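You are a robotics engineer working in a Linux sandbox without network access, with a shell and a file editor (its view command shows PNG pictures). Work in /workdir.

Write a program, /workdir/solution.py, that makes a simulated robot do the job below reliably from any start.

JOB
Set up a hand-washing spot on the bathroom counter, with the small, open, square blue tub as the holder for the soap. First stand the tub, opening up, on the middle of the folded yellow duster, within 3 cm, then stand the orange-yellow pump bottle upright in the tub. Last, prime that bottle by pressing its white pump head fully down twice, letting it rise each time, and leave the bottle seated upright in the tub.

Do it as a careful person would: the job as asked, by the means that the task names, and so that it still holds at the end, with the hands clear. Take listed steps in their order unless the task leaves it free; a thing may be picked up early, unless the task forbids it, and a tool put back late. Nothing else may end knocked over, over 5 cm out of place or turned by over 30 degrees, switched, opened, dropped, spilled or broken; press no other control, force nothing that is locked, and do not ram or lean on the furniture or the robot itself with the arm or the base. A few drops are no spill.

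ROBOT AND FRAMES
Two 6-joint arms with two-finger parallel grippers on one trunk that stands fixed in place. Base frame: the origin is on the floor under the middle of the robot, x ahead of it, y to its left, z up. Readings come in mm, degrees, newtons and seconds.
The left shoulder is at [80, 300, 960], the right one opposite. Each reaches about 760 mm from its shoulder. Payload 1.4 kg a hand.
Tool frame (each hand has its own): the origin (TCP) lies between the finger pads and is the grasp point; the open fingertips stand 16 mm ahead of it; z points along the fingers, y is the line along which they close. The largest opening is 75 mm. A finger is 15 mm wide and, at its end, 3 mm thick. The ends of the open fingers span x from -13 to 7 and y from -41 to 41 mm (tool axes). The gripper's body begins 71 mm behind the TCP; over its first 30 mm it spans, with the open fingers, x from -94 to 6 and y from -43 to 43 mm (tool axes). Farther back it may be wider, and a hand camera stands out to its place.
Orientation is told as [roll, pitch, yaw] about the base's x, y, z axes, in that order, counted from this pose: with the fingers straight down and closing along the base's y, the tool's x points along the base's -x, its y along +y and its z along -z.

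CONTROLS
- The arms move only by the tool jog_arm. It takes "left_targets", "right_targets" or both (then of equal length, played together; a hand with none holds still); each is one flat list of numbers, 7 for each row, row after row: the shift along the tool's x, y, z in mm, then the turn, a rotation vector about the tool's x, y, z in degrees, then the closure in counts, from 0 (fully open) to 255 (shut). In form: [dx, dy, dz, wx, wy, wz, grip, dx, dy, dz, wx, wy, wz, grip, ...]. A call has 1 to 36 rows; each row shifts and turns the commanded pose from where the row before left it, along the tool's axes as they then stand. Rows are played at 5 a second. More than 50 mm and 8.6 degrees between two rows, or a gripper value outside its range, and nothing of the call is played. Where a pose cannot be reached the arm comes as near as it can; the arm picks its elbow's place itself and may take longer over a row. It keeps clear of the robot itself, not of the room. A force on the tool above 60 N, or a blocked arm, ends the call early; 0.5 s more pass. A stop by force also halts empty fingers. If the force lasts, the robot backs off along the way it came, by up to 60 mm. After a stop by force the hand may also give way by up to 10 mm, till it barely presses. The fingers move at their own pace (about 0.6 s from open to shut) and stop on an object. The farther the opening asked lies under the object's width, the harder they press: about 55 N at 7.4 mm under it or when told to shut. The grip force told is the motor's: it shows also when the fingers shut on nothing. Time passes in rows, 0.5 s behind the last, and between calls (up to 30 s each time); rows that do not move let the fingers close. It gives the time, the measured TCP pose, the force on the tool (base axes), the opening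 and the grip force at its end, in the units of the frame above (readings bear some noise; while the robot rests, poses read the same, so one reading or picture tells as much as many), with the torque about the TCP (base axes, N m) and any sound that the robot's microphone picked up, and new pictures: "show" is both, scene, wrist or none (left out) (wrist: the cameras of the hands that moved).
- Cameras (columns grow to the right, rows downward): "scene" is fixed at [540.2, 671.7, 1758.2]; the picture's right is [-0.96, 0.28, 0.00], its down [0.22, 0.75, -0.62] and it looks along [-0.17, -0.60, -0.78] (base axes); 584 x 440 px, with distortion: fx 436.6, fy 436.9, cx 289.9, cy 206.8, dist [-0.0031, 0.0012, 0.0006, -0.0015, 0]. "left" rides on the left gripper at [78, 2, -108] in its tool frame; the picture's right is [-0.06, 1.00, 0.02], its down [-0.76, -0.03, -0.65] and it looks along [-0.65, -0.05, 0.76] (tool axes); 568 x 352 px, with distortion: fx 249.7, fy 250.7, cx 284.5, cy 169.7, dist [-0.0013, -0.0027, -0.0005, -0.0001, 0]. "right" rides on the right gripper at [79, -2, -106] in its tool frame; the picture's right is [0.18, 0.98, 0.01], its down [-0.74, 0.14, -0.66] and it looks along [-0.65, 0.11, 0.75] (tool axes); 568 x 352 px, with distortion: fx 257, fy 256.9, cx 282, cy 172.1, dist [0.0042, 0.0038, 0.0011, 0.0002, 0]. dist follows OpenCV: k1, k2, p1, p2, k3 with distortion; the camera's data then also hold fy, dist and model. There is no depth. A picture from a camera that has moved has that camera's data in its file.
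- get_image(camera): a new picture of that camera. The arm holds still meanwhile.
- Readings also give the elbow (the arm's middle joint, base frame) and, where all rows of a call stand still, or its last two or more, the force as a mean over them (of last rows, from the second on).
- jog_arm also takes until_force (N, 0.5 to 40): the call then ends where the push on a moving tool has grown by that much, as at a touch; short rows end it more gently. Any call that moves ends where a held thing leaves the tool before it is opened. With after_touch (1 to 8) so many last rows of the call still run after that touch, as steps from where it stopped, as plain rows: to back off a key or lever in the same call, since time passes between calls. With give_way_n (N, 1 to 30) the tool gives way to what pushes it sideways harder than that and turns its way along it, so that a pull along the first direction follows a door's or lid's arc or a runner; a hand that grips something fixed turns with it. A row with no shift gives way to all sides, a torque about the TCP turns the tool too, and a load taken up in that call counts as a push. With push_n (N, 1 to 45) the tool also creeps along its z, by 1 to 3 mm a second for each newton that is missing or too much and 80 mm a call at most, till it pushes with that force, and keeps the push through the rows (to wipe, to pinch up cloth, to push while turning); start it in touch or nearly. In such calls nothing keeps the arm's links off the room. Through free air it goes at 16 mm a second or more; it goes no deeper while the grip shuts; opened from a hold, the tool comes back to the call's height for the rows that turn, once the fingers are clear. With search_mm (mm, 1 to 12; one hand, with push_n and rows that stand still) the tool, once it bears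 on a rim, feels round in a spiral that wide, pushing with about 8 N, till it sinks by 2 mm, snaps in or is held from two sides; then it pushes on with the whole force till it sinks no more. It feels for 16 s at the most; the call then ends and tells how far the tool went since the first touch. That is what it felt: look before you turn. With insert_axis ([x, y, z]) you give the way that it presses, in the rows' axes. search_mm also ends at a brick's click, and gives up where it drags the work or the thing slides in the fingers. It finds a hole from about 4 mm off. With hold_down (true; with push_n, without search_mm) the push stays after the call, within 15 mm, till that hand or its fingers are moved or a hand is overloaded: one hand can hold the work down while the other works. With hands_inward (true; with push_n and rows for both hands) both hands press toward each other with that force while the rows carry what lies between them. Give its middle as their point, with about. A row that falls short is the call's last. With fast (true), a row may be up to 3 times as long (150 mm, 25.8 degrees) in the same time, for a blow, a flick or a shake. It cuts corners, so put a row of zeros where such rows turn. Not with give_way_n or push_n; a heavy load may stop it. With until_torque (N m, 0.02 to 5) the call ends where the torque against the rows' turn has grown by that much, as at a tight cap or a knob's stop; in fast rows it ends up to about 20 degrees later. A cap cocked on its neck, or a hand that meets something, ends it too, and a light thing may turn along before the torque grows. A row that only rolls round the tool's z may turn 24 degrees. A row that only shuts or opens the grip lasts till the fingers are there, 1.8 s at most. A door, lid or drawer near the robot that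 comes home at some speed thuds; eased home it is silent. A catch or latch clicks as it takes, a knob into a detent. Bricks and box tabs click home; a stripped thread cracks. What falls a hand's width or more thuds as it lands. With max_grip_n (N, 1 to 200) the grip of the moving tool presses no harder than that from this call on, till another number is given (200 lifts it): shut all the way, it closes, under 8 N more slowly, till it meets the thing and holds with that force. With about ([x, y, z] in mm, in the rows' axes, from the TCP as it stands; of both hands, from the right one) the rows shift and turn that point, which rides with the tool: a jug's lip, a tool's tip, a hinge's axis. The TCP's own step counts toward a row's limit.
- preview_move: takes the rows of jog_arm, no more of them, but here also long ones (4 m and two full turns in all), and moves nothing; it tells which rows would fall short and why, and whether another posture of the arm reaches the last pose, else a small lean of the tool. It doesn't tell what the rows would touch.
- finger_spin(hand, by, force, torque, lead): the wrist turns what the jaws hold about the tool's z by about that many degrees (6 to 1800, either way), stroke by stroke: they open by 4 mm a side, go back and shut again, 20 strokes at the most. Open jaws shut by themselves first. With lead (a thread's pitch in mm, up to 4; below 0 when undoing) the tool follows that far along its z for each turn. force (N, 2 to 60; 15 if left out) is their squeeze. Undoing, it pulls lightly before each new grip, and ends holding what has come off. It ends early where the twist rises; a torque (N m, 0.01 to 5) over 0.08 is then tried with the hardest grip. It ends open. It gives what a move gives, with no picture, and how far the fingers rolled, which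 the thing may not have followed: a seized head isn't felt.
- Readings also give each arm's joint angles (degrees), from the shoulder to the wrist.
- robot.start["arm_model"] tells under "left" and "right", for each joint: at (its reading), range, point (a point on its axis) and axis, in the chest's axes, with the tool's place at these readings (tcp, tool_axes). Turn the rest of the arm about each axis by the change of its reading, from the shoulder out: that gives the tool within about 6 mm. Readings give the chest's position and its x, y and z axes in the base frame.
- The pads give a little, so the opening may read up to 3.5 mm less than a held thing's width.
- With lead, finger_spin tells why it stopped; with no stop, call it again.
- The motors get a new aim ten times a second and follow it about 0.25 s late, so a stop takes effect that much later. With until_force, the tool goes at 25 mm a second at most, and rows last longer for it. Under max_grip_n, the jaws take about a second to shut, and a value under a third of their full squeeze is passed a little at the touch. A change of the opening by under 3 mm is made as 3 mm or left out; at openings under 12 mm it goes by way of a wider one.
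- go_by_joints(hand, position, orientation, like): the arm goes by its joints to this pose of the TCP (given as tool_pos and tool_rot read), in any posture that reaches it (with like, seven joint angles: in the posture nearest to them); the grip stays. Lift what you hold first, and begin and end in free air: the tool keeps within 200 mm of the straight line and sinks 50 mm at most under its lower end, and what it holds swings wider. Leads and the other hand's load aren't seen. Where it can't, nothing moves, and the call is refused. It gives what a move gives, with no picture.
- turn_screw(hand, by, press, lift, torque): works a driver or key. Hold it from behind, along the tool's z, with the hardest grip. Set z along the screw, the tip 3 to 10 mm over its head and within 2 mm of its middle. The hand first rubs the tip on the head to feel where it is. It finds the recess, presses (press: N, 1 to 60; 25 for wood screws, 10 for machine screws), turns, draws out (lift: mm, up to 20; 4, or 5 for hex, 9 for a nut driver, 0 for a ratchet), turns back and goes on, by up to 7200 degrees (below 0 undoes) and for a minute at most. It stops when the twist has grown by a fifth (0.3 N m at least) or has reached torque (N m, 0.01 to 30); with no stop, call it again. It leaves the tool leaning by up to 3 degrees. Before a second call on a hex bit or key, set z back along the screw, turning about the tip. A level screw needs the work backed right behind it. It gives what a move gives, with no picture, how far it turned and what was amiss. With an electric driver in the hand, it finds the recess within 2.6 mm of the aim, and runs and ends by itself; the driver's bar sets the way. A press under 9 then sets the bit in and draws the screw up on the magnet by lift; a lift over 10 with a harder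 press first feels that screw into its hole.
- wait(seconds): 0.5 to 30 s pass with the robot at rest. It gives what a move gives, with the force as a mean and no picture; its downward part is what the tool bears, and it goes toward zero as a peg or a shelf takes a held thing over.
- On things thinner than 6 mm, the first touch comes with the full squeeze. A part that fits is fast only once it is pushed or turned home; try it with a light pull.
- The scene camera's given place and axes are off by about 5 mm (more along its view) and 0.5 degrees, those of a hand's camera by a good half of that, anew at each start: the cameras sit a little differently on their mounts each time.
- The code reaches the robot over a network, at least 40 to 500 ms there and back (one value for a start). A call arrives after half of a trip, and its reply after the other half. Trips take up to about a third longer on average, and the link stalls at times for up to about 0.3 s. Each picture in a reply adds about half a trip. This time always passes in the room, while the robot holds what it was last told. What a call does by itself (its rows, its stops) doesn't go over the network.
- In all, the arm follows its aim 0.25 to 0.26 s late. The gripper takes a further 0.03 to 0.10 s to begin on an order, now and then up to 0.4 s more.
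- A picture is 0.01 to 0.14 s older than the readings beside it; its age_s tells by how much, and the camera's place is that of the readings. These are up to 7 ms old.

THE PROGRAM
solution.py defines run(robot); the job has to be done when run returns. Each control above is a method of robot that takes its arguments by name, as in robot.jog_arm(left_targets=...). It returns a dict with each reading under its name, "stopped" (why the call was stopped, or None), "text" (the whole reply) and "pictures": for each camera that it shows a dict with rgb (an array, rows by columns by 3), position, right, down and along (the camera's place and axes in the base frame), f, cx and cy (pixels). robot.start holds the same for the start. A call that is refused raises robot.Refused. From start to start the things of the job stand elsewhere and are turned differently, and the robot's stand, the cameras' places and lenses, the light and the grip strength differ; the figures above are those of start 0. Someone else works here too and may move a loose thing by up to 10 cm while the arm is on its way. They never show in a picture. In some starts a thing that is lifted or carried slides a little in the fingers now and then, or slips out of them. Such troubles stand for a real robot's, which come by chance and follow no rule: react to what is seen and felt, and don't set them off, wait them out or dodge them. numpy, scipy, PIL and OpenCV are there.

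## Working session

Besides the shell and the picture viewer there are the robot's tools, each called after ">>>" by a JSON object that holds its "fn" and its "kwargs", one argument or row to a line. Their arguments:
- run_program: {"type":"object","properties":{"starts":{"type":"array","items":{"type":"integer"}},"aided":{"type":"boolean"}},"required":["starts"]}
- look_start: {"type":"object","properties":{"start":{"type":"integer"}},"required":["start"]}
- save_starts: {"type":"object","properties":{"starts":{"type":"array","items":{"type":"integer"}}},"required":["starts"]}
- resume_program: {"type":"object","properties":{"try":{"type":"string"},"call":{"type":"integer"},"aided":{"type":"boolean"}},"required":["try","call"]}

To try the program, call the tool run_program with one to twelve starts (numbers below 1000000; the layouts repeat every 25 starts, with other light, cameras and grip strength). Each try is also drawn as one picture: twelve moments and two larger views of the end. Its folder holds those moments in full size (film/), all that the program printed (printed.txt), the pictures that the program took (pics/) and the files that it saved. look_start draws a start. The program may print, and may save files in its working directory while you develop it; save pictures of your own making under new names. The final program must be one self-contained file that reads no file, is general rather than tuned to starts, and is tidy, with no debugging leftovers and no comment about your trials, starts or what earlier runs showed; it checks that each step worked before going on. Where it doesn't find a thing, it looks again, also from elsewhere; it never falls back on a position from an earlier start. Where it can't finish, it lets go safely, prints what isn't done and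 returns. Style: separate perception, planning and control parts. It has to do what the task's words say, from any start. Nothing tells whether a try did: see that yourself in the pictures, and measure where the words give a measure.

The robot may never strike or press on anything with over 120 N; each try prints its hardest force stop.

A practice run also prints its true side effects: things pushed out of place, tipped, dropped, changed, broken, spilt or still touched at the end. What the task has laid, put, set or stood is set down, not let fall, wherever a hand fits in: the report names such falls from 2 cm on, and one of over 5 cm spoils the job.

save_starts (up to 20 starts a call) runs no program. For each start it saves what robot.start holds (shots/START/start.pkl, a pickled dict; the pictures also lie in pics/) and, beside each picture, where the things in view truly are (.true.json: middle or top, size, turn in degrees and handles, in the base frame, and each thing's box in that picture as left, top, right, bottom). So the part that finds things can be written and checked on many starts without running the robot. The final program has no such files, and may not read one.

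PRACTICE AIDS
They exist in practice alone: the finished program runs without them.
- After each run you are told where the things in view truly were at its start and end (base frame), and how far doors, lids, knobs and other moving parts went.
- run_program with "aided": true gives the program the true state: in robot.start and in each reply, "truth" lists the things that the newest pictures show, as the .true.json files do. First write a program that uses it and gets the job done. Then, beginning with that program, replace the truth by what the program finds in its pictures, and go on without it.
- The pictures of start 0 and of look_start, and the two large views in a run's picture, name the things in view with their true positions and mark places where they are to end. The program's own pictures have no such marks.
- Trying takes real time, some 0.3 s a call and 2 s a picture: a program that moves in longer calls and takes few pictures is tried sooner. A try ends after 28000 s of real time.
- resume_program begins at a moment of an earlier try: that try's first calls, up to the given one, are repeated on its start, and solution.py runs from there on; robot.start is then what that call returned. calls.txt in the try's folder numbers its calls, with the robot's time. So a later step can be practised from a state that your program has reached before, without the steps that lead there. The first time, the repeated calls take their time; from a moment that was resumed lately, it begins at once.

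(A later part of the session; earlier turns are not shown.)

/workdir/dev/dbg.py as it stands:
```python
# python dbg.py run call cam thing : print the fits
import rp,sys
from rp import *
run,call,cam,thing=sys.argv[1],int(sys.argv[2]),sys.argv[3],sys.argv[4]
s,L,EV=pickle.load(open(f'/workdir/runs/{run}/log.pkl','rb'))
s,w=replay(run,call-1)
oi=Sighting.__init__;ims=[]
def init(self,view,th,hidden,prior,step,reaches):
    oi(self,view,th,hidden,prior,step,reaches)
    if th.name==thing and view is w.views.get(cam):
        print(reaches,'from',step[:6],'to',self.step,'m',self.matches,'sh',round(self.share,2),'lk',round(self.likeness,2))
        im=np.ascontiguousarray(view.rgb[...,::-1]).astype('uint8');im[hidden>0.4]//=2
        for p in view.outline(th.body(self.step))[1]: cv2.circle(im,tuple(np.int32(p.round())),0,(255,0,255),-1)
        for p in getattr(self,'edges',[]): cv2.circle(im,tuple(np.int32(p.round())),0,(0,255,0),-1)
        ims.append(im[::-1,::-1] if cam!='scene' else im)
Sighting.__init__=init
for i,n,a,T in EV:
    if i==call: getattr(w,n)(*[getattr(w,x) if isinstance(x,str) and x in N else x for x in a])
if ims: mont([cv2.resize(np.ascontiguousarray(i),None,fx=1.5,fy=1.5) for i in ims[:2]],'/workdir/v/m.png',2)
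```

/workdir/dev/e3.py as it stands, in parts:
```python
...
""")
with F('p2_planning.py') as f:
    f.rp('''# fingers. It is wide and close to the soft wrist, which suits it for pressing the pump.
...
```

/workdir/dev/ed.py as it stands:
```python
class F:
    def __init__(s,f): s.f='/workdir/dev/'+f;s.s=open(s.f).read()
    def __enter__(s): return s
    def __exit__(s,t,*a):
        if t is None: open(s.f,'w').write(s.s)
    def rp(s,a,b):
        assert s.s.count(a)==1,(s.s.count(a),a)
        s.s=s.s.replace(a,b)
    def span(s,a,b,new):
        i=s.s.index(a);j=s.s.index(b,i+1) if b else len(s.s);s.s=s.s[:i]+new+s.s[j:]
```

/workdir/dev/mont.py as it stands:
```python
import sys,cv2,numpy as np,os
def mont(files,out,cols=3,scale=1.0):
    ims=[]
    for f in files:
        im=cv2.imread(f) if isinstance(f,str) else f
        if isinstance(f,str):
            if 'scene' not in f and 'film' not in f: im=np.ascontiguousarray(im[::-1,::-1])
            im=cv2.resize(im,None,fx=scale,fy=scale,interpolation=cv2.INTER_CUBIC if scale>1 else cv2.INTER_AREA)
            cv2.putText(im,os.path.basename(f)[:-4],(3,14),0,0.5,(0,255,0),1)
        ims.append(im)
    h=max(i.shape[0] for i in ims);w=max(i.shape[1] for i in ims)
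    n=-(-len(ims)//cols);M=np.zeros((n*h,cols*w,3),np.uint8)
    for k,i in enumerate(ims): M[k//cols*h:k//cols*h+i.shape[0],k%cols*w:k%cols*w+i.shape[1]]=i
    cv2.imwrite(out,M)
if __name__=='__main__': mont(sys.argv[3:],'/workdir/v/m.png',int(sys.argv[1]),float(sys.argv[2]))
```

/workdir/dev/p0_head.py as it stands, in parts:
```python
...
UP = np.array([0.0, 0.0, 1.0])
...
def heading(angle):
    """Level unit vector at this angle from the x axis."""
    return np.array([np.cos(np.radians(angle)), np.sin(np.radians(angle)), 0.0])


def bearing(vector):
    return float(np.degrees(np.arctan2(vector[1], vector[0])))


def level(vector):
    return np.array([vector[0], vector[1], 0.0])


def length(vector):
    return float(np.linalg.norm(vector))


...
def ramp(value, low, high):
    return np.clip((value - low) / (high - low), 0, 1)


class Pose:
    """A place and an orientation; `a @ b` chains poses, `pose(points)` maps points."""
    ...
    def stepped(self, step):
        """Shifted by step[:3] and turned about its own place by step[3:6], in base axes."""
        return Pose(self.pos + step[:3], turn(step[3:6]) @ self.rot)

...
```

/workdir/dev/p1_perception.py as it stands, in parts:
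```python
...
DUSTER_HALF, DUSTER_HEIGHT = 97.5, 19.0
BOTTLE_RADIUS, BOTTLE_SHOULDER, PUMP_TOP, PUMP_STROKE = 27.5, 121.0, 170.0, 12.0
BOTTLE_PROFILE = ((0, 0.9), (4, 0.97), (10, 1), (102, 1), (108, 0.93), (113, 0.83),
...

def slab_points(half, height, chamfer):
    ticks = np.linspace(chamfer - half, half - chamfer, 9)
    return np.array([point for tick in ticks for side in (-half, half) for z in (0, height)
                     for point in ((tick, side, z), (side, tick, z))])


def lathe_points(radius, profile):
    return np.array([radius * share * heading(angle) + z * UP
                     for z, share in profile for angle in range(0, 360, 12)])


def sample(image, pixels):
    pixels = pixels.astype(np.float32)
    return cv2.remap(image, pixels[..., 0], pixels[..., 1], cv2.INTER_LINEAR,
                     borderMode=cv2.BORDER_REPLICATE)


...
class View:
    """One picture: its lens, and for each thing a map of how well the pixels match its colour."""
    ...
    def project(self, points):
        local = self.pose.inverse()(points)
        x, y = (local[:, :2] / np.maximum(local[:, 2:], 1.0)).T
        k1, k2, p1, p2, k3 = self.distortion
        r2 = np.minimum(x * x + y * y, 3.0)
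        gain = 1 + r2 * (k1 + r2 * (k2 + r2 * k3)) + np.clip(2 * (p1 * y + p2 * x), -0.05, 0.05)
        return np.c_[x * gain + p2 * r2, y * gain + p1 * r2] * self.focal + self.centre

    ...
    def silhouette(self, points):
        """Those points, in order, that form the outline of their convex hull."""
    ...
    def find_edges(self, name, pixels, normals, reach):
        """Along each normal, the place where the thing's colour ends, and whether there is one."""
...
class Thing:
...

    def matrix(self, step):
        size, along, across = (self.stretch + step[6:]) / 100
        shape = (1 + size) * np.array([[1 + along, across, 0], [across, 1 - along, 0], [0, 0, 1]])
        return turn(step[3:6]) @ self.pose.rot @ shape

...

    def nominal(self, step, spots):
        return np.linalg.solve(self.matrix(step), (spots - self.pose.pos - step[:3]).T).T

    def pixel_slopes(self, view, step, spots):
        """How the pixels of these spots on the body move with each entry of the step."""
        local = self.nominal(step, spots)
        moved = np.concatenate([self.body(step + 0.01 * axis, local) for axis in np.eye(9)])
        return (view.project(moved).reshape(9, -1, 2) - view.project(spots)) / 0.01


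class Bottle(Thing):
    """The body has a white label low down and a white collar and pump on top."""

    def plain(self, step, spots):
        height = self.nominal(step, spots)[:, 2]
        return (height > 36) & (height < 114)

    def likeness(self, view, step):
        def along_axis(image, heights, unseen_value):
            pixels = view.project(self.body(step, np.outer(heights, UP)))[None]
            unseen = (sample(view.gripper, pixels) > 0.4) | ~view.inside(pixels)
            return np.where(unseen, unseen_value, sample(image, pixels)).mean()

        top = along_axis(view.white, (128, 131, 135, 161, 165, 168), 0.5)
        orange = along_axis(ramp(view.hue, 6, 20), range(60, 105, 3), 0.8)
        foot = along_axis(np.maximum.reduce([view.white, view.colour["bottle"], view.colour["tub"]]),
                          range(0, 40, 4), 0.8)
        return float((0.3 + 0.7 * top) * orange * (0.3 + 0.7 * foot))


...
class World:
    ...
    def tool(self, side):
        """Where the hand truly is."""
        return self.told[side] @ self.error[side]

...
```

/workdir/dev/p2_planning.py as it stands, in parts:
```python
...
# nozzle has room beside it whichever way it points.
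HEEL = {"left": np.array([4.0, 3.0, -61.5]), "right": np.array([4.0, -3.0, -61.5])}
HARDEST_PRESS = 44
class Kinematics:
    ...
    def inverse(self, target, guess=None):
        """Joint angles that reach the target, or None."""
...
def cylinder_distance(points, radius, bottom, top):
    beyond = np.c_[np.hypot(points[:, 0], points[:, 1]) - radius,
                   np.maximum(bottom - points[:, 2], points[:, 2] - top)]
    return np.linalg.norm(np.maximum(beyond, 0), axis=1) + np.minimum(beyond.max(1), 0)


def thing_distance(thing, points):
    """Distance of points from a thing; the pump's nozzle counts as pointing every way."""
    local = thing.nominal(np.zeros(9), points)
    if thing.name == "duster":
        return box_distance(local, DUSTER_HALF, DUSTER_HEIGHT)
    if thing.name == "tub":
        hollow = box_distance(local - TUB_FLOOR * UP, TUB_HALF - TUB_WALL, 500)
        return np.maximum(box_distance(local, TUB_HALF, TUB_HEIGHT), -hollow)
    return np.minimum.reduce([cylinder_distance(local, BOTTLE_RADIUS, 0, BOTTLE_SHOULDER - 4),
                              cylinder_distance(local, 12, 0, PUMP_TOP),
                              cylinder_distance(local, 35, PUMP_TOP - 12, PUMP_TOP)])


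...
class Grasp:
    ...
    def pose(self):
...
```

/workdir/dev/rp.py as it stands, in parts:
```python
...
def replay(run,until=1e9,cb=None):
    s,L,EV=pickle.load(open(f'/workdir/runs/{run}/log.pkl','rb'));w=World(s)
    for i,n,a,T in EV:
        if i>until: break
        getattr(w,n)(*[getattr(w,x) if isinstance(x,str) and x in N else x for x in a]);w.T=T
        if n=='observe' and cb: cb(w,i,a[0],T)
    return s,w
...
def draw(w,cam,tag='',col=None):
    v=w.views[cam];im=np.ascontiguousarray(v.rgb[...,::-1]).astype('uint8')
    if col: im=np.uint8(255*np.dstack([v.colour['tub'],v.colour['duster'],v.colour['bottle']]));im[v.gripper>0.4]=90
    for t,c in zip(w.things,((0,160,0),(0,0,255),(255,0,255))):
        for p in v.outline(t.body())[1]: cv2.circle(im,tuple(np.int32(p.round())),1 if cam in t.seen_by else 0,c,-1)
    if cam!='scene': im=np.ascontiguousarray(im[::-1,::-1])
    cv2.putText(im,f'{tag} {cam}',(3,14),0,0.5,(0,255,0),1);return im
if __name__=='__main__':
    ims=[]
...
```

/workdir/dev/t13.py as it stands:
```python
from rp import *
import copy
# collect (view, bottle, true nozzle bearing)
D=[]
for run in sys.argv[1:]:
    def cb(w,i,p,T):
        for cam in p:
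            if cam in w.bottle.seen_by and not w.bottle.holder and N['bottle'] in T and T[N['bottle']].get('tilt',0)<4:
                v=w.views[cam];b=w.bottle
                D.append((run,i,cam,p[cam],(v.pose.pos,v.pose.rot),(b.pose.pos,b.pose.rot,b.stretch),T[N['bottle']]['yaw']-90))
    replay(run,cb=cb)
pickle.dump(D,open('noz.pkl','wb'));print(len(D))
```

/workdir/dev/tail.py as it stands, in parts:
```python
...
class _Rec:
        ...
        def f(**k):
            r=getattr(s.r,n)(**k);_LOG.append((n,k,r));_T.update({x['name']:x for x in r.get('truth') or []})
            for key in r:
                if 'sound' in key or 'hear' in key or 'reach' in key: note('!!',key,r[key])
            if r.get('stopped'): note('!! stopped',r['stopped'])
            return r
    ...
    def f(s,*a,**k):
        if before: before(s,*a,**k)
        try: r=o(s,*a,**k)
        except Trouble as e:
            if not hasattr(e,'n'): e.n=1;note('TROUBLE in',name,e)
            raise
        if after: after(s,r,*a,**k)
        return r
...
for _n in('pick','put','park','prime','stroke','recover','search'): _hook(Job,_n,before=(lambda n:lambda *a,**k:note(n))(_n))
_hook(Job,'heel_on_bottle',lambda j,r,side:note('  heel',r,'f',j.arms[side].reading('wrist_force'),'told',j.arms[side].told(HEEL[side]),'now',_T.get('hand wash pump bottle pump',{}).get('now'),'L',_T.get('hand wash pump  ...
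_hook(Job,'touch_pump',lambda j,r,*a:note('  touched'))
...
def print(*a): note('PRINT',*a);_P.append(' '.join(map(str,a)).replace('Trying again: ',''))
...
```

```bash
cd /workdir/dev && python dbg.py 012_start0 163 left bottle; cd ../runs; for r in 012_start4 012_start8; do echo == $r; sed -n '/presser/,$p' $r/notes.txt | grep -E "heel|touched|TROUBLE|presser|stroke" | sed 's/f \[[^]]*\] told \[[^]]*\]//; s/  */ /g; s/\.0,/,/g; s/\[\[.*//' | paste -sd' '; done
```

```text
(30, 20, 12, 8, 5, 3, 3) from [0. 0. 0. 0. 0. 0.] to [ 0.4 -0.9  9.4  0.1  0.3 -0.6  0.1  0.   0.2] m 20 sh 0.53 lk 0.29
(5, 3, 3) from [0. 0. 0. 0. 0. 0.] to [ 0.5 -1.1  9.2 -0.   0.2 -0.2  0.1  0.   0.1] m 16 sh 0.4 lk 0.29
(30, 20, 12, 8, 5, 3, 3) from [ 26.  -17.5   0.2  -0.   -0.    0. ] to [ 3.9 -1.3  6.5  0.   0.1 -0.2  0.1 -1.7  3.3] m 18 sh 0.51 lk 0.28
(30, 20, 12, 8, 5, 3, 3) from [22.2  6.1  0.1  0.  -0.  -0. ] to [ 4.  -1.   6.3  0.1  0.1 -0.3  0.1 -2.   3.6] m 21 sh 0.57 lk 0.28
== 012_start4
[77] presser ('left', 33) [82] heel [-86.9 74.6 210.3] now -0.0 L 1  [83] stroke [84] heel [ 1. 1.6 200.1] now -0.0 L 1  [87] heel [ -1.9 2. 184.7] now -0.0 L 1  [89] heel [ -1.2 2. 184.6] now -0.0 L 1  [94] heel [ -2.5 -0.2 172.1] now -0.0 L 1  [94] touched [96] heel [ -3.1 0.1 169.7] now 2.1 L 1  [98] heel [ -3. -0.1 166.5] now 5.3 L 1  [100] heel [ -3.3 -0.1 164. ] now 8.2 L 1  [102] heel [ -2.9 0.2 161. ] now 10.9 L 1  [104] heel [ -2. -0.8 159.9] now 12.0 L 2  [106] heel [ -1.1 -1.3 160.1] now 12.0 L 2  [108] stroke [109] heel [ -2.8 0.1 197.4] now -0.0 L 0  [115] heel [ 1. 0.9 183.3] now -0.0 L 0  [120] heel [ -1.3 1.7 172. ] now -0.0 L 1  [120] touched [122] heel [ -1.2 1.1 169.4] now 2.1 L 1  [124] heel [ -0.6 0.7 166.6] now 4.6 L 1  [126] heel [ -0.2 0.3 163.2] now 8.3 L 1  [128] heel [ 0.4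 0.3 160.9] now 10.9 L 1  [130] heel [ 0.9 0.2 160. ] now 12.0 L 2  [132] heel [ 0.9 -0.8 159.6] now 12.0 L 2  [135] heel [ -0.6 2.2 194.4] now -0.0 L 0 
== 012_start8
[78] presser ('left', 30) [83] heel [-97.6 57.5 220.2] now -0.0 L 3  [84] stroke [85] heel [ -7. -4.1 198.7] now -0.0 L 3  [87] heel [ -3.2 0.1 192.1] now -0.0 L 3  [89] heel [ -1. -0.2 185.3] now -0.0 L 3  [95] heel [ 0.9 0.1 170.5] now 1.1 L 4  [95] touched [97] heel [ -0.2 1.3 168. ] now 3.6 L 3  [99] heel [ -0.9 1.9 164.1] now 8.1 L 2  [101] heel [ -1. 1.8 160.2] now 12.0 L 2  [103] heel [ -0.4 1.4 160.3] now 12.0 L 2  [105] stroke [106] heel [ 0.8 -1.4 195.7] now -0.0 L 1  [111] heel [ -0.1 -0.6 180.9] now -0.0 L 1  [117] heel [ 0.9 -1.3 171.9] now 0.6 L 1  [117] touched [119] heel [ 1.2 -1.2 169. ] now 3.3 L 1  [121] heel [ 1.9 -1.3 164.3] now 8.2 L 1  [123] heel [ 2.1 -0.9 161.3] now 11.8 L 1  [125] heel [ 2.9 -1.8 161.1] now 12.0 L 1  [128] heel [ -0.2 1.2 195.1] now -0.0 L 1 
```

View /workdir/v/m.png

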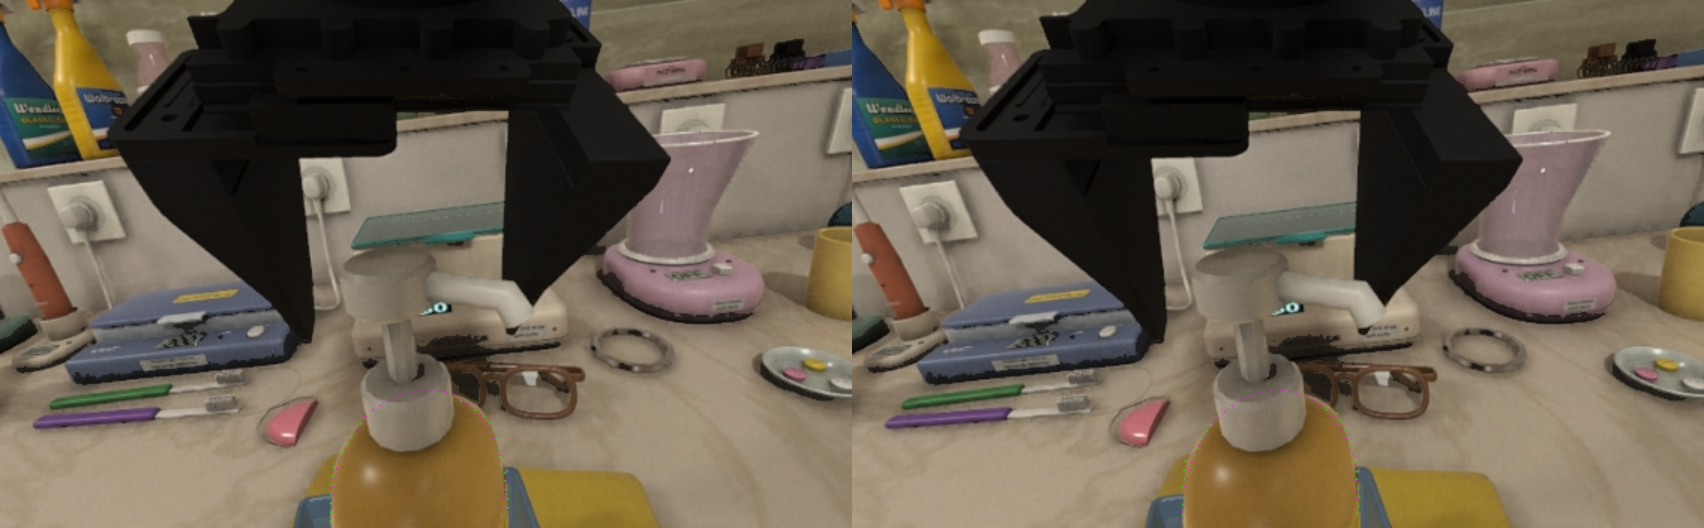

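```bash
cd /workdir/dev && cat > e4.py <<'EOF'
from ed import F
with F('p1_perception.py') as f:
    f.rp("""BOTTLE_PROFILE = (""","""COLLAR_RADIUS, COLLAR_TOP = 12.0, 136.0
BOTTLE_PROFILE = (""")
    f.rp('''    def plain(self, step, spots):
        """Which of these''','''    def outline(self, view, step):
        """Spots on the body at which its colour ends, with their pixels and outward normals."""
        return view.outline(self.body(step))

    def plain(self, step, spots):
        """Which of these''')
    f.rp('''    def plain(self, step, spots):
        height =''','''    COLLAR = lathe_points(COLLAR_RADIUS, ((BOTTLE_SHOULDER, 1), (COLLAR_TOP, 1)))

    def outline(self, view, step):
        """Seen from above, the collar cuts a notch into the outline."""
        body, collar = self.body(step), self.body(step, self.COLLAR)
        outer = view.outline(body)
        if self.nominal(step, view.pose.pos)[2] < COLLAR_TOP:
            return outer
        spots, pixels, normals = view.outline(collar, 20)
        keep = np.r_[~view.covers(collar, outer[1], -2), view.covers(body, pixels, 4)]
        return [np.concatenate(parts)[keep] for parts in zip(outer, (spots, pixels, -normals))]

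    def plain(self, step, spots):
        height =''')
    f.rp('''    def prominence(self''','''    def covers(self, points, pixels, margin):
        """Which of these pixels lie inside a convex body's outline by more than the margin."""
        polygon = np.float32(self.project(self.silhouette(points)))
        return np.array([len(polygon) > 2 and cv2.pointPolygonTest(polygon, pixel, True) > margin
                         for pixel in pixels.tolist()], bool)

    def prominence(self''')
    f.rp("spots, pixels, normals = view.outline(thing.body(self.step))","spots, pixels, normals = thing.outline(view, self.step)")
    f.rp("min(way[-1] / count, 0.03)","min(way[-1] / count, 0.024)")
EOF
python e4.py; sed -i 's/v.outline(t.body())\[1\]/t.outline(v,np.zeros(9))[1]/' rp.py; sed -i 's/view.outline(th.body(self.step))\[1\]/th.outline(view,self.step)[1]/' dbg.py
cat > t15.py <<'EOF'
from rp import *
from multiprocessing import Pool
def go(a):
    run,r,z0=a
    Bottle.COLLAR=lathe_points(r,((z0,1),(136,1)));H=[];miss=[0]
    def cb(w,i,p,T):
        if 'scene' not in p:
            side=list(p)[0]
            if not w.bottle.seen_by: miss[0]+=1;return
            now=T['hand wash pump bottle pump']['now']
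            v=w.views[side];s,px,n=w.bottle.outline(v,np.zeros(9));e,g=v.find_edges('bottle',px,n,4);m=((e-px)*n).sum(1)
            l=w.bottle.nominal(np.zeros(9),s);c=np.hypot(l[:,0],l[:,1])<r+0.2
            if now>1.5:
                h=w.bottle.nominal(np.zeros(9),w.tool(side)(HEEL[side]));d=w.bottle.pose.rot@level(h);az=bearing(w.tool(side).rot[:,2])
                H.append([d@heading(az),d@heading(az+90),h[2]+now,np.mean(m[g&c&(abs(n[:,0])>.8)]),np.mean(m[g&c&(abs(n[:,1])>.8)]),np.median(m[g&~c&(l[:,2]>108)]),np.median(m[g&~c&(l[:,2]<108)]),np.sqrt(np.mean(np.minimum(m[g]**2,4)))])
    replay(run,cb=cb);return a,miss,np.nanmean(H,0),np.nanstd(H,0)[2]
import warnings;warnings.simplefilter('ignore')
if __name__=='__main__':
    for x in Pool(8).map(go,[(run,r,z) for r,z in eval(sys.argv[1]) for run in sys.argv[2:]]): print(x[0],x[1],x[2],round(x[3],2))
EOF
nproc; time python t15.py "[(12,121)]" 012_start0 012_start4 012_start7 012_start8
```

```text
2
('012_start0', 12, 121) [0] [ -3.9  -1.5 169.6  -1.2  -0.3   0.1  -0.2   1.1] 0.44
('012_start4', 12, 121) [0] [ -6.8  -0.1 171.4   nan   0.5  -0.6  -0.5   1. ] 0.19
('012_start7', 12, 121) [0] [ -0.6  -0.  169.8  -1.3  -0.2   0.4  -0.4   1.1] 0.84
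('012_start8', 12, 121) [0] [  1.3   0.1 172.2   2.4   0.   -0.7  -0.3   1. ] 0.48
real	0m12.369s
user	0m21.748s
sys	0m0.291s
```

```bash
cd /workdir/dev && python rp.py 012_start0:154l,175l 012_start4:100l 012_start8:99l,83l 012_start7:104l && python - <<'EOF'
import json,glob
for s in range(15):
    for f in glob.glob(f'/workdir/shots/{s}/pics/*scene.true.json'):
        d=json.load(open(f))
        print(s,[(x['size']) for x in d if x['name'] in('hand wash pump bottle','detergent cup','folded duster')],end='; ')
EOF
```

```text
012_start0 154 z876 | d     l0 e[-6  3  0] | t     l0 e[-3 -7  7] | b l   l1 e[-6  2  3]
012_start0 175 z875 | d     l0 e[-5  5 -1] | t     l0 e[-2 -2  4] | b l   l2 e[-4  2  0]
012_start4 100 z876 | d     l0 e[ 2 -1 -3] | t     l1 e[-1  1  3] | b l   l1 e[-1 -1  2]
012_start8 83 z882 | d     l0 e[ 2 -7 -3] | t     l1 e[  6 -11   3] | b l   l1 e[ 1 -5  0]
012_start8 99 z882 | d     l0 e[ 2 -6 -2] | t     l1 e[  7 -10   8] | b l   l2 e[ 1 -6  5]
012_start7 104 z874 | d     l0 e[-2  0 -2] | t     l2 e[-4  2  3] | b l   l1 e[-2  0 -1]Traceback (most recent call last):
  File "<stdin>", line 5, in <module>
TypeError: string indices must be integers, not 'str'
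```

View /workdir/v/m.png

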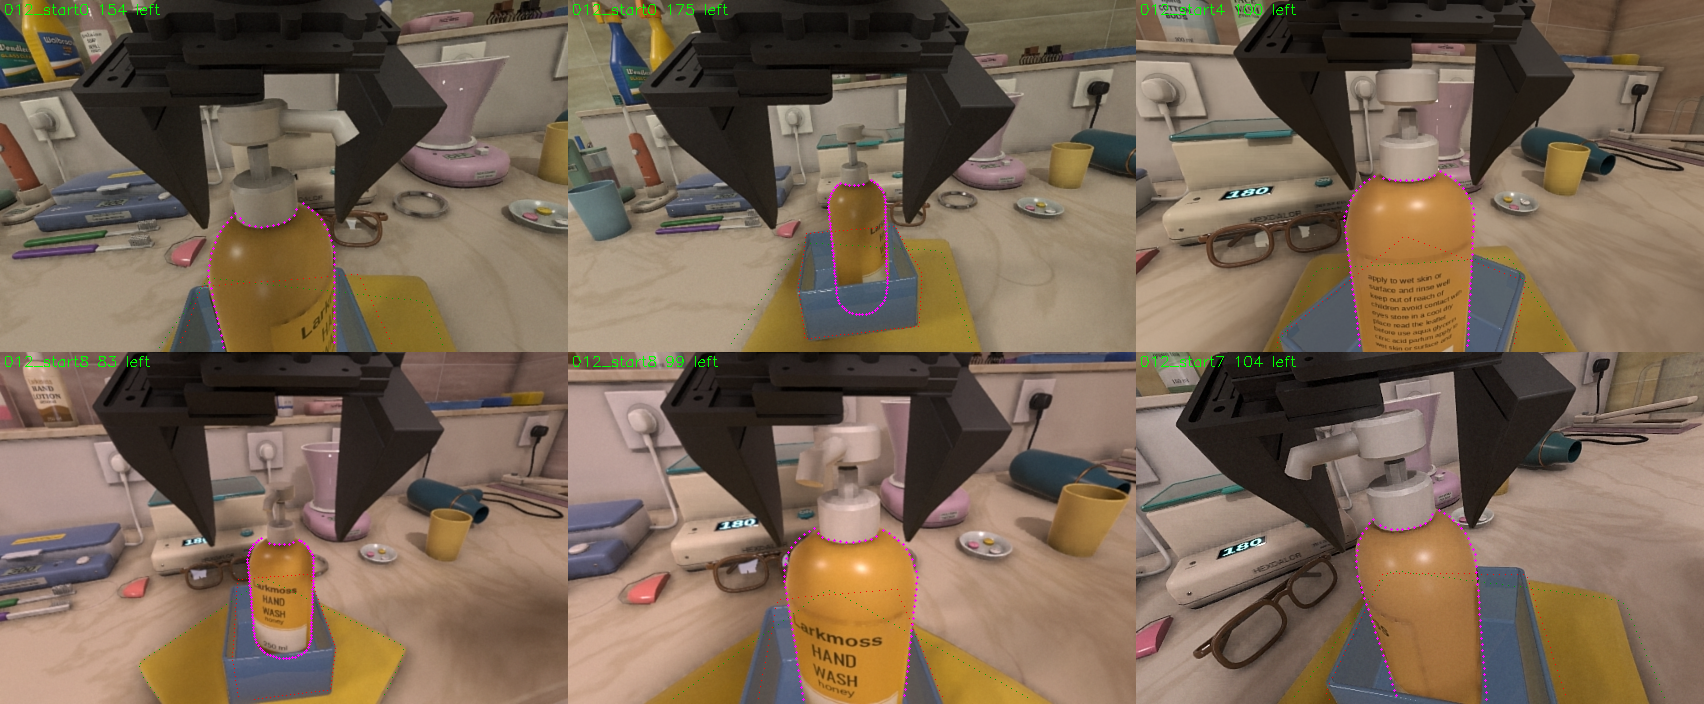

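```bash
cd /workdir/dev && cat > e5.py <<'EOF'
from ed import F
with F('p1_perception.py') as f:
    f.rp('''        """Seen from above, the collar cuts a notch into the outline."""
        body, collar = self.body(step), self.body(step, self.COLLAR)
''','''        """Seen from above, the round collar cuts a notch into the oval body's outline."""
        body, collar = self.body(step), self.body(np.r_[step[:7], -self.stretch[1:]], self.COLLAR)
''')
    f.rp('''    def plain(self, step, spots):
        height =''','''    def pixel_slopes(self, view, step, spots):
        slopes = super().pixel_slopes(view, step, spots)
        slopes[7:, self.nominal(step, spots)[:, 2] > BOTTLE_SHOULDER - 1] = 0
        return slopes

    def plain(self, step, spots):
        height =''')
EOF
python e5.py; python t15.py "[(12,121),(12.5,121),(12,120)]" 012_start0 012_start4 012_start7 012_start8;python - <<'EOF'
import json,glob
for s in range(15):
    for f in glob.glob(f'/workdir/shots/{s}/pics/*scene.true.json'):
        d=json.load(open(f))['things']
        print(s,[tuple(map(int,x['size'])) for x in d if x['name'] in('hand wash pump bottle','detergent cup','folded duster')],end='; ')
EOF
```

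```text
('012_start0', 12, 121) [0] [ -3.4  -3.4 169.3  -0.5  -0.3   0.1  -0.1   1. ] 0.51
('012_start4', 12, 121) [0] [ -8.3   0.1 171.5  -0.    0.3  -0.2  -0.5   1. ] 0.2
('012_start7', 12, 121) [0] [  0.6   0.5 169.5   nan  -0.1   0.1  -0.4   1. ] 0.85
('012_start8', 12, 121) [0] [ -0.5   1.  172.4  -0.6   0.   -0.1  -0.3   1. ] 0.24
('012_start0', 12.5, 121) [0] [ -4.4  -3.3 169.4   nan  -0.4   0.1  -0.1   1. ] 0.51
('012_start4', 12.5, 121) [0] [ -9.3   0.1 171.5   0.4   0.5  -0.2  -0.5   1. ] 0.2
('012_start7', 12.5, 121) [0] [  0.3   0.6 169.3   nan  -0.2   0.1  -0.4   1. ] 0.88
('012_start8', 12.5, 121) [0] [ -1.4   1.1 172.6   0.4   0.1  -0.1  -0.4   1. ] 0.35
('012_start0', 12, 120) [0] [ -5.8  -3.6 169.1   0.1  -0.2   0.   -0.1   1. ] 0.54
('012_start4', 12, 120) [0] [-12.1   0.5 171.2  -0.4   0.6  -0.2  -0.5   1.2] 0.22
('012_start7', 12, 120) [0] [ -1.4   0.6 169.4   nan  -0.1   0.1  -0.5   1.1] 0.96
('012_start8', 12, 120) [0] [ -1.8   1.2 171.9  -0.3   0.1  -0.3  -0.3   1.1] 0.21Traceback (most recent call last):
  File "<stdin>", line 5, in <module>
KeyError: 'size'
```

```bash
cd /workdir/dev && cat > t16.py <<'EOF'
from rp import *
ims=[]
for spec in sys.argv[1:]:
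    run,c=spec.split(':');s,w=replay(run,int(c));side='left';v=w.views[side];b=w.bottle
    px=v.project(b.body(points=[[0,0,145]]))[0];k=2.4
    M=np.array([[-k,0,200+k*px[0]],[0,-k,200+k*px[1]]])
    im=cv2.warpAffine((255*(v.rgb[...,::-1]/255)**0.6).astype('uint8'),M,(400,400),flags=cv2.INTER_CUBIC)
    now=w.T['hand wash pump bottle pump']['now'];st=np.r_[np.zeros(7),-b.stretch[1:]]
    def dots(P,c):
        for p in v.project(P): cv2.circle(im,tuple(np.int32((M@np.r_[p,1]).round())),1,c,-1)
    dots(b.body(st,lathe_points(10.75,((170-now,1),))),(0,0,255));dots(b.body(st,b.COLLAR),(255,0,0))
    dots(w.tool(side)([[4,y,-61.5] for y in range(3,30,2)]),(0,255,0));ims.append(im)
    print(run,b.stretch,np.round(w.mount_errors[side],1).tolist(),w.mount[side].pos)
mont(ims,'/workdir/v/m.png',4)
EOF
python t16.py 012_start0:154 012_start4:100 012_start8:99 012_start7:104;python - <<'EOF'
import json,glob
for s in range(15):
    for f in glob.glob(f'/workdir/shots/{s}/pics/*scene.true.json'):
        d=json.load(open(f))['things']
        print(s,[tuple(map(int,x.get('size',[]))) for x in d if x['name'] in('hand wash pump bottle','detergent cup')],end='; ')
EOF
```

```text
012_start0 [ 1.6 -2.3 -8.2] [[1.5, -1.4, -0.4], [1.7, -1.5, -0.4], [1.6, -1.6, -0.4], [1.7, -1.5, -0.4], [1.4, -1.7, -0.2]] [  79.8    1.  -109. ]
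012_start4 [-0.5 -3.9  8.8] [[1.2, -2.7, 0.4], [1.0, -2.4, 0.7], [-1.4, -1.4, 4.0], [1.0, -2.4, 0.5], [0.2, -2.3, 0.2]] [  87.4    6.1 -110.4]
012_start8 [ 0.6 -1.1 11.2] [[2.6, -0.7, -3.0], [2.6, -0.5, -3.4], [2.7, -0.6, -3.6], [2.6, -0.6, -3.9], [3.3, -0.5, -3.5]] [  89.8    8.1 -114.2]
012_start7 [ 0.1  3.4 -9.6] [[-0.8, 1.4, 2.8], [-0.5, 1.8, 2.6], [-0.6, 1.7, 2.5], [-0.5, 1.8, 2.6], [-0.8, 1.8, 2.6]] [  80.4    5.3 -108.2]
0 [(90, 100, 55), (60, 50, 136)]; 1 [(90, 100, 55), (60, 50, 136)]; 2 [(90, 100, 55), (60, 50, 136)]; 3 [(90, 100, 55), (60, 50, 136)]; 4 [(90, 100, 55), (60, 50, 136)]; 5 [(90, 100, 55), (60, 50, 136)]; 6 [(90, 100, 55), (60, 50, 136)]; 7 [(90, 100, 55), (60, 50, 136)]; 8 [(90, 100, 55), (60, 50, 136)]; 9 [(90, 100, 55), (60, 50, 136)]; 10 [(90, 100, 55), (60, 50, 136)]; 11 [(90, 100, 55), (60, 50, 136)]; 12 [(90, 100, 55), (60, 50, 136)]; 13 [(90, 100, 55), (60, 50, 136)]; 14 [(90, 100, 55), (60, 50, 136)]; 
```

View /workdir/v/m.png

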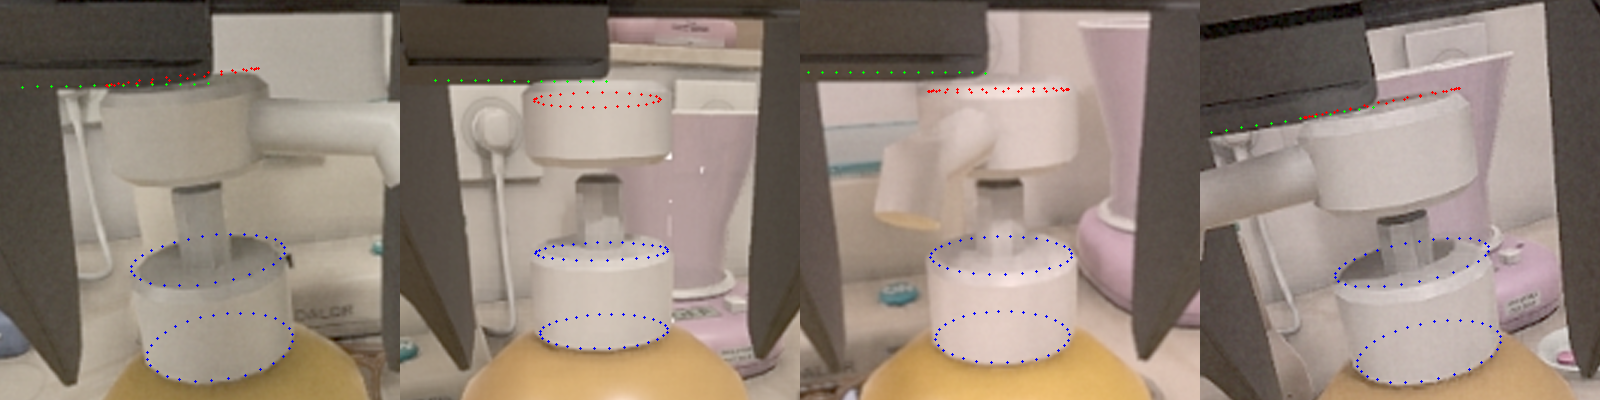

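```bash
cd /workdir/dev && cat > e6.py <<'EOF'
from ed import F
with F('p1_perception.py') as f:
    f.span('    def matrix(self, step):','    def outline(self, view, step):','''    def oblong(self, step, points):
        """How the oblong plan displaces these points of the nominal shape."""
        along, across = (self.stretch[1:] + step[7:]) / 100
        return points @ np.array([[along, across, 0], [across, -along, 0], [0, 0, 0]])

    def body(self, step=np.zeros(9), points=None):
        """Points of the nominal shape in the base frame, after a step of pose and stretch."""
        points = self.points if points is None else np.asarray(points, float)
        size = 1 + (self.stretch[0] + step[6]) / 100
        return self.pose.stepped(step)(size * (points + self.oblong(step, points)))

    def nominal(self, step, spots):
        """The inverse of body."""
        points = local = self.pose.stepped(step).inverse()(spots) / (1 + (self.stretch[0] + step[6]) / 100)
        for _ in range(5):
            points = local - self.oblong(step, points)
        return points

''')
    f.rp('''    def nominal(self, step, spots):
        return np.linalg.solve(self.matrix(step), (spots - self.pose.pos - step[:3]).T).T

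''','')
    f.rp('''        moved = np.concatenate([self.body(step + 0.01 * axis, local) for axis in np.eye(9)])
        return (view.project(moved).reshape(9, -1, 2) - view.project(spots)) / 0.01''','''        moved = np.concatenate([self.body(step + 0.01 * axis, local) for axis in np.eye(10, 9)])
        pixels = view.project(moved).reshape(10, -1, 2)
        return (pixels[:9] - pixels[9]) / 0.01''')
    f.span('''    def pixel_slopes(self, view, step, spots):
        slopes = super()''','''    def plain(self, step, spots):
        height =''','''    def oblong(self, step, points):
        return super().oblong(step, points) * ramp(points[..., 2:], *OVAL_FADE)

''')
    f.rp("self.body(np.r_[step[:7], -self.stretch[1:]], self.COLLAR)","self.body(step, self.COLLAR)")
    f.rp("COLLAR_RADIUS, COLLAR_TOP =","OVAL_FADE = (121, 105)\nCOLLAR_RADIUS, COLLAR_TOP =")
EOF
python e6.py && python t13.py 012_start0 012_start4 012_start7 012_start8 011_start1 011_start2 011_start5 011_start6 && cat > cal.py <<'EOF'
from rp import *
import rp
D=pickle.load(open('noz.pkl','rb'));V=[]
for run,i,cam,p,vp,bp,yaw in D:
    if cam!='scene' and length(vp[0]-bp[0]-120*UP)<230 and (i%3==0 or length(vp[0]-bp[0]-120*UP)>130):
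        v=View(p);v.pose=Pose(*vp);b=Bottle('bottle',None,(1,1,1),0);b.pose=Pose(*bp[:2])
        b.stretch=np.r_[0,9.09*heading(2*(yaw+90-bearing(b.pose.rot[:,0])))[:2]];V.append([v,b,np.zeros(9)])
print(len(V))
Z=[60,90,98,103,108,113,117,121]
P=np.array([1,1,1,.985,.93,.83,.68,.45,12.3,121,121,105]);SP=np.array([.003,.02,.02,.03,.03,.05,.05,.05,1,1,3,8])
def setp(b,P):
    b.points=lathe_points(27.5,[(0,.9),(4,.97),(10,1)]+list(zip(Z,P[:8])));b.COLLAR=lathe_points(P[8],((P[9],1),(136,1)));rp.OVAL_FADE=P[10:12]
def sd(v,pts,e):
    poly=np.float32(v.project(v.silhouette(pts)));return np.array([cv2.pointPolygonTest(poly,x,True) for x in e.tolist()])
for it in range(6):
    H=np.diag(1/SP**2);g=np.zeros(len(P));R=[];keep=[]
    for item in V:
        v,b,st=item;setp(b,P)
        s,px,n=b.outline(v,st)
        if len(s)<15: continue
        e,ok=v.find_edges('bottle',px,n,5);l=b.nominal(st,s);ok&=(l[:,2]>60)&(sample(v.gripper,(e+3*n)[None])[0]<.4)
        c=(np.hypot(l[:,0],l[:,1])<P[8]+.15)[ok]&((n*(px-v.project(b.body(st,[[0,0,128]])))).sum(1)<0)[ok];e=e[ok]
        if len(e)<25: continue
        def res(P,st):
            setp(b,P);return np.where(c,-sd(v,b.body(st,b.COLLAR),e),sd(v,b.body(st),e))
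        r=res(P,st);w=1/(1+(r/.7)**2)*.3
        A=np.array([(res(P+0.1*SP*d,st)-r)/(0.1*SP@d) for d in np.eye(len(P))]).T
        B=np.array([(res(P,st+.1*d)-r)/.1 for d in np.eye(9)[:5]]).T
        pr=np.diag(1/np.array([6,6,4,1.5,1.5])**2);BB=np.linalg.inv(B.T*w@B+pr);AB=A.T*w@B;gb=B.T*w@r+pr@st[:5]
        H+=A.T*w@A-AB@BB@AB.T;g+=A.T*w@r-AB@BB@gb;keep.append((item,BB,AB,gb));R+=list(r)
    d=-np.linalg.solve(H,g);d[0]=0;P=P+d
    for item,BB,AB,gb in keep: item[2][:5]-=BB@(gb+AB.T@d)
    print(len(keep),np.median(np.abs(R)).round(3),P.round(3).tolist(),np.mean([x[2][:5] for x in V],0))
EOF
time python cal.py
```

```text
449
74
72 1.091 [1.0, 1.002, 1.003, 0.973, 0.933, 0.83, 0.691, 0.455, 12.083, 121.419, 122.393, 105.625] [-0.1 -0.1  0.   0.   0. ]
72 0.509 [1.0, 1.005, 1.005, 0.967, 0.934, 0.826, 0.683, 0.445, 12.135, 121.416, 123.026, 105.421] [ 0.2 -0.3  0.1 -0.  -0. ]
72 0.398 [1.0, 1.007, 1.006, 0.961, 0.934, 0.824, 0.68, 0.432, 12.153, 121.385, 123.252, 105.209] [ 0.3 -0.3  0.1 -0.  -0. ]
72 0.363 [1.0, 1.008, 1.005, 0.961, 0.933, 0.821, 0.677, 0.43, 12.164, 121.333, 123.484, 104.875] [ 0.3 -0.3  0.1 -0.  -0. ]
72 0.348 [1.0, 1.009, 1.004, 0.954, 0.933, 0.819, 0.675, 0.427, 12.165, 121.297, 123.36, 104.817] [ 0.3 -0.3  0.2 -0.  -0. ]
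72 0.348 [1.0, 1.009, 1.004, 0.954, 0.933, 0.818, 0.673, 0.421, 12.165, 121.274, 123.355, 104.599] [ 0.3 -0.3  0.2 -0.  -0. ]
real	0m19.626s
user	0m19.364s
sys	0m0.464s
```

```bash
cd /workdir/dev && cat > e7.py <<'EOF'
from ed import F
with F('p1_perception.py') as f:
    f.span('BOTTLE_RADIUS, BOTTLE_SHOULDER','def slab_points','''BOTTLE_RADIUS, BOTTLE_SHOULDER, COLLAR_RADIUS, COLLAR_TOP = 27.6, 121.3, 12.2, 136.0
PUMP_TOP, PUMP_STROKE, NOZZLE_REACH = 170.0, 12.0, 35.0
BOTTLE_PROFILE = ((0, 0.9), (4, 0.97), (10, 1), (100, 1), (108, 0.93), (113, 0.82),
                  (117, 0.67), (BOTTLE_SHOULDER, 0.43))


''')
    f.rp("*OVAL_FADE","123, 105")
    f.rp('"""The body has a white label low down and a white collar and pump on top."""','"""The oval body has a white label low down, and grows round toward the white collar and pump."""')
    f.rp("the round collar cuts a notch into the oval body's outline","the collar cuts a notch into the body's outline")
with F('p2_planning.py') as f:
    f.rp("cylinder_distance(local, 12, 0, PUMP_TOP)","cylinder_distance(local, COLLAR_RADIUS, 0, PUMP_TOP)")
    f.rp("cylinder_distance(local, 35, PUMP_TOP - 12","cylinder_distance(local, NOZZLE_REACH, PUMP_TOP - 12")
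    f.rp("[4.0, 3.0, -61.5]","[4.0, 4.0, -61.5]");f.rp("[4.0, -3.0, -61.5]","[4.0, -4.0, -61.5]")
EOF
python e7.py; grep -n "matrix(" p?_*.py | grep -v "_matrix"; python t15.py "[(12.2,121.3)]" 012_start0 012_start4 012_start7 012_start8; python t16.py 012_start0:154 012_start4:100 012_start8:99 012_start7:104 | cut -c1-30
```

```text
('012_start0', 12.2, 121.3) [0] [ -3.8  -2.  169.9   0.2  -0.2  -0.1  -0.    1. ] 0.46
('012_start4', 12.2, 121.3) [0] [ -3.6   0.9 170.8   0.4   0.1  -0.3  -0.4   0.7] 0.2
('012_start7', 12.2, 121.3) [0] [ -0.2   1.5 170.1   0.7  -0.1   0.1  -0.5   0.9] 0.97
('012_start8', 12.2, 121.3) [0] [  1.8   1.8 171.8   0.1  -0.1   0.1  -0.3   0.8] 0.15
012_start0 [ 1.4 -2.5 -8.4] [[
012_start4 [-0.7 -3.8  8.5] [[
012_start8 [ 0.6 -0.9 11. ] [[
012_start7 [ -0.1   4.4 -11. ]
```

View /workdir/v/m.png

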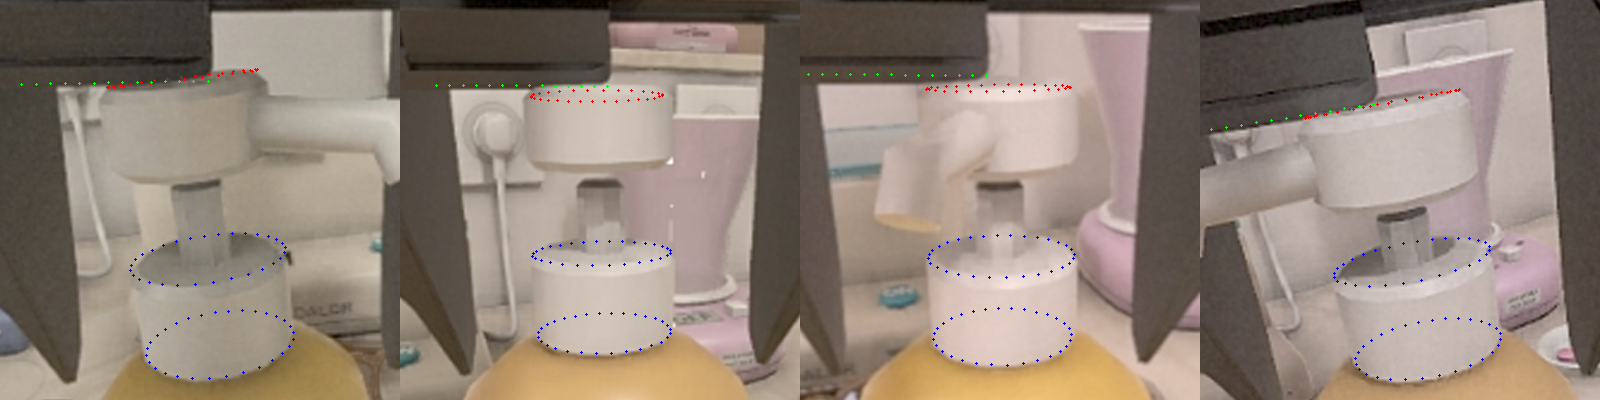

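```bash
cd /workdir/dev && python - <<'EOF'
import pickle
s=pickle.load(open('/workdir/shots/0/start.pkl','rb'));m=s['arm_model']['left'];print(m['range'],m['point'],m['tcp'])
EOF
sed -n '81,104p' ../runs/011_start2/notes.txt | cut -c1-200; cat t7.py
```

```text
[[-148.0, 173.0], [-88.0, 118.0], [0.0, 0.0], [2.0, 175.0], [-88.0, 88.0], [2.0, 178.0], [-118.0, 118.0]] [[60.0, 300.0, -40.9], [80.0, 299.8, 0.0], [80.0, 299.8, 0.0], [115.7, 299.6, 261.6], [349.1, 298.1, 165.9], [389.3, 297.9, 92.3], [350.2, 298.4, 56.6]] [307.5, 299.9, -74.8]
[95]   grip l [565.8 -59.3 960.6] lag [-0.3  1.8  5.2] f [-3.3  2.5 -0.1] w 58.2 58.2 t 92.4
[96]   move l [567.9 -61.2 987.3] lag [ -4.6   2.9 -43.6] f [ 3.8 -2.5 -4.8] w 58.2  t 94.7
[98]   see z874 | d s   [450 252 884] l0.2 e[-1  0 -2] L | t s   [451 251 920] l2.7 e[ 4 -1 -2] L1 | b ls  [567 -62 968] l0.6 e[ 0 -5 -2] L1
[98] put
[98]   route [[452.0, 252.0, 1088.0], [452.0, 252.0, 1058.0]]
[99] !! stopped stopped in row 7 (left hand): the held thing left the tool; the commanded pose is now the measured one
[99] TROUBLE in move the left hand stopped: stopped in row 7 (left hand): the held thing left the tool; the commanded pose is now the measured one
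[99] PRINT Trying again: the left hand stopped: stopped in row 7 (left hand): the held thing left the tool; the commanded pose is now the measured one
[99] recover
[100]   grip l [ 528.8   59.4 1058.3] lag [0. 0. 0.] f [ 0.6  0.  -0.5] w 0.0 0.0 t 98.7
[101]   grip l [ 528.8   59.3 1058.3] lag [ 0.  -0.1  0. ] f [-1.5  0.2 -1.1] w 74.8 74.8 t 100.1
[102]   move l [ 426.3  106.4 1086.6] lag [ 2.1 -0.3  3.2] f [ 3.  -0.2  1.3] w 74.8  t 102.9
[102] park
[102]   route [[336.0, 253.0, 1091.0], [245.0, 400.0, 1035.0]]
[103]   move l [ 243.4  399.2 1034. ] lag [-1.5 -0.6 -1.2] f [ 0.1 -3.2 -3.2] w 74.8  t 106.2
[103] park
[106]   see z874 | d lrs [450 252 884] l0.2 e[-1  0 -2] L | t lrs [448 251 921] l2.9 e[ 1 -1 -1] L1 | b s   [552  16 942] l0.0 e[-3 -7 -3] L0
[106] transfer bottle left -20 69 0 None -7
[106] pick
[106]   route [[248.0, 394.0, 1076.0], [444.0, 55.0, 1015.0], [444.0, 55.0, 985.0]]
[107]   move l [444.1  53.6 990.5] lag [ 0.  -1.3  5.7] f [0.2 0.5 1.1] w 74.8  t 111.1
[109]   see z874 | d s   [448 252 884] l0.3 e[-3  0 -2] L | t     [447 251 921] l2.9 e[ 0 -1 -1] L1 | b ls  [551  15 942] l0.1 e[-4 -8 -3] L0
[110]   move l [488.4  38.2 967. ] lag [-4.2  1.3 -0.7] f [-5.   2.5 -0.4] w 74.8  t 113.4
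[111]   settle l [493.9  37.2 968.3] lag [-3.   2.1 -0.2] f [-5.5  4.4 -1.6] w 74.8  t 114.2
import pickle,glob,time,json,sys
exec(open('p0_head.py').read()+open('p1_perception.py').read()+open('p2_planning.py').read())
np.set_printoptions(precision=0,suppress=True,linewidth=220)
for i in range(15):
    s=pickle.load(open(f'../shots/{i}/start.pkl','rb'))
    w=World(s);w.observe({'scene':s['pictures']['scene']});p=Planner(s,w)
    for k in SIDES: w.told[k]=p.park_pose(k)
    if i==0: print(p.joints('left',p.park_pose('left')))
    o=[]
    for th,spot in((w.tub,w.duster.pose(19*UP)),(w.bottle,w.duster.pose(23*UP))):
      for n in range(2):
        t=time.time()
        try: g,r,a=p.transfer(th,spot)
        except Trouble as e: o.append(str(e));break
        o.append(f'{g.side[0]} {g.azimuth-p.arms[g.side].azimuth(th.pose.pos):.0f} {g.tilt} {g.wall} {r} {time.time()-t:.1f}s')
        ih=g.pose().inverse()@th.pose;th.pose=p.release_pose(ih,spot if r is None else r,a)@ih
        if r is None: break
    print(i,' | '.join(o))
```

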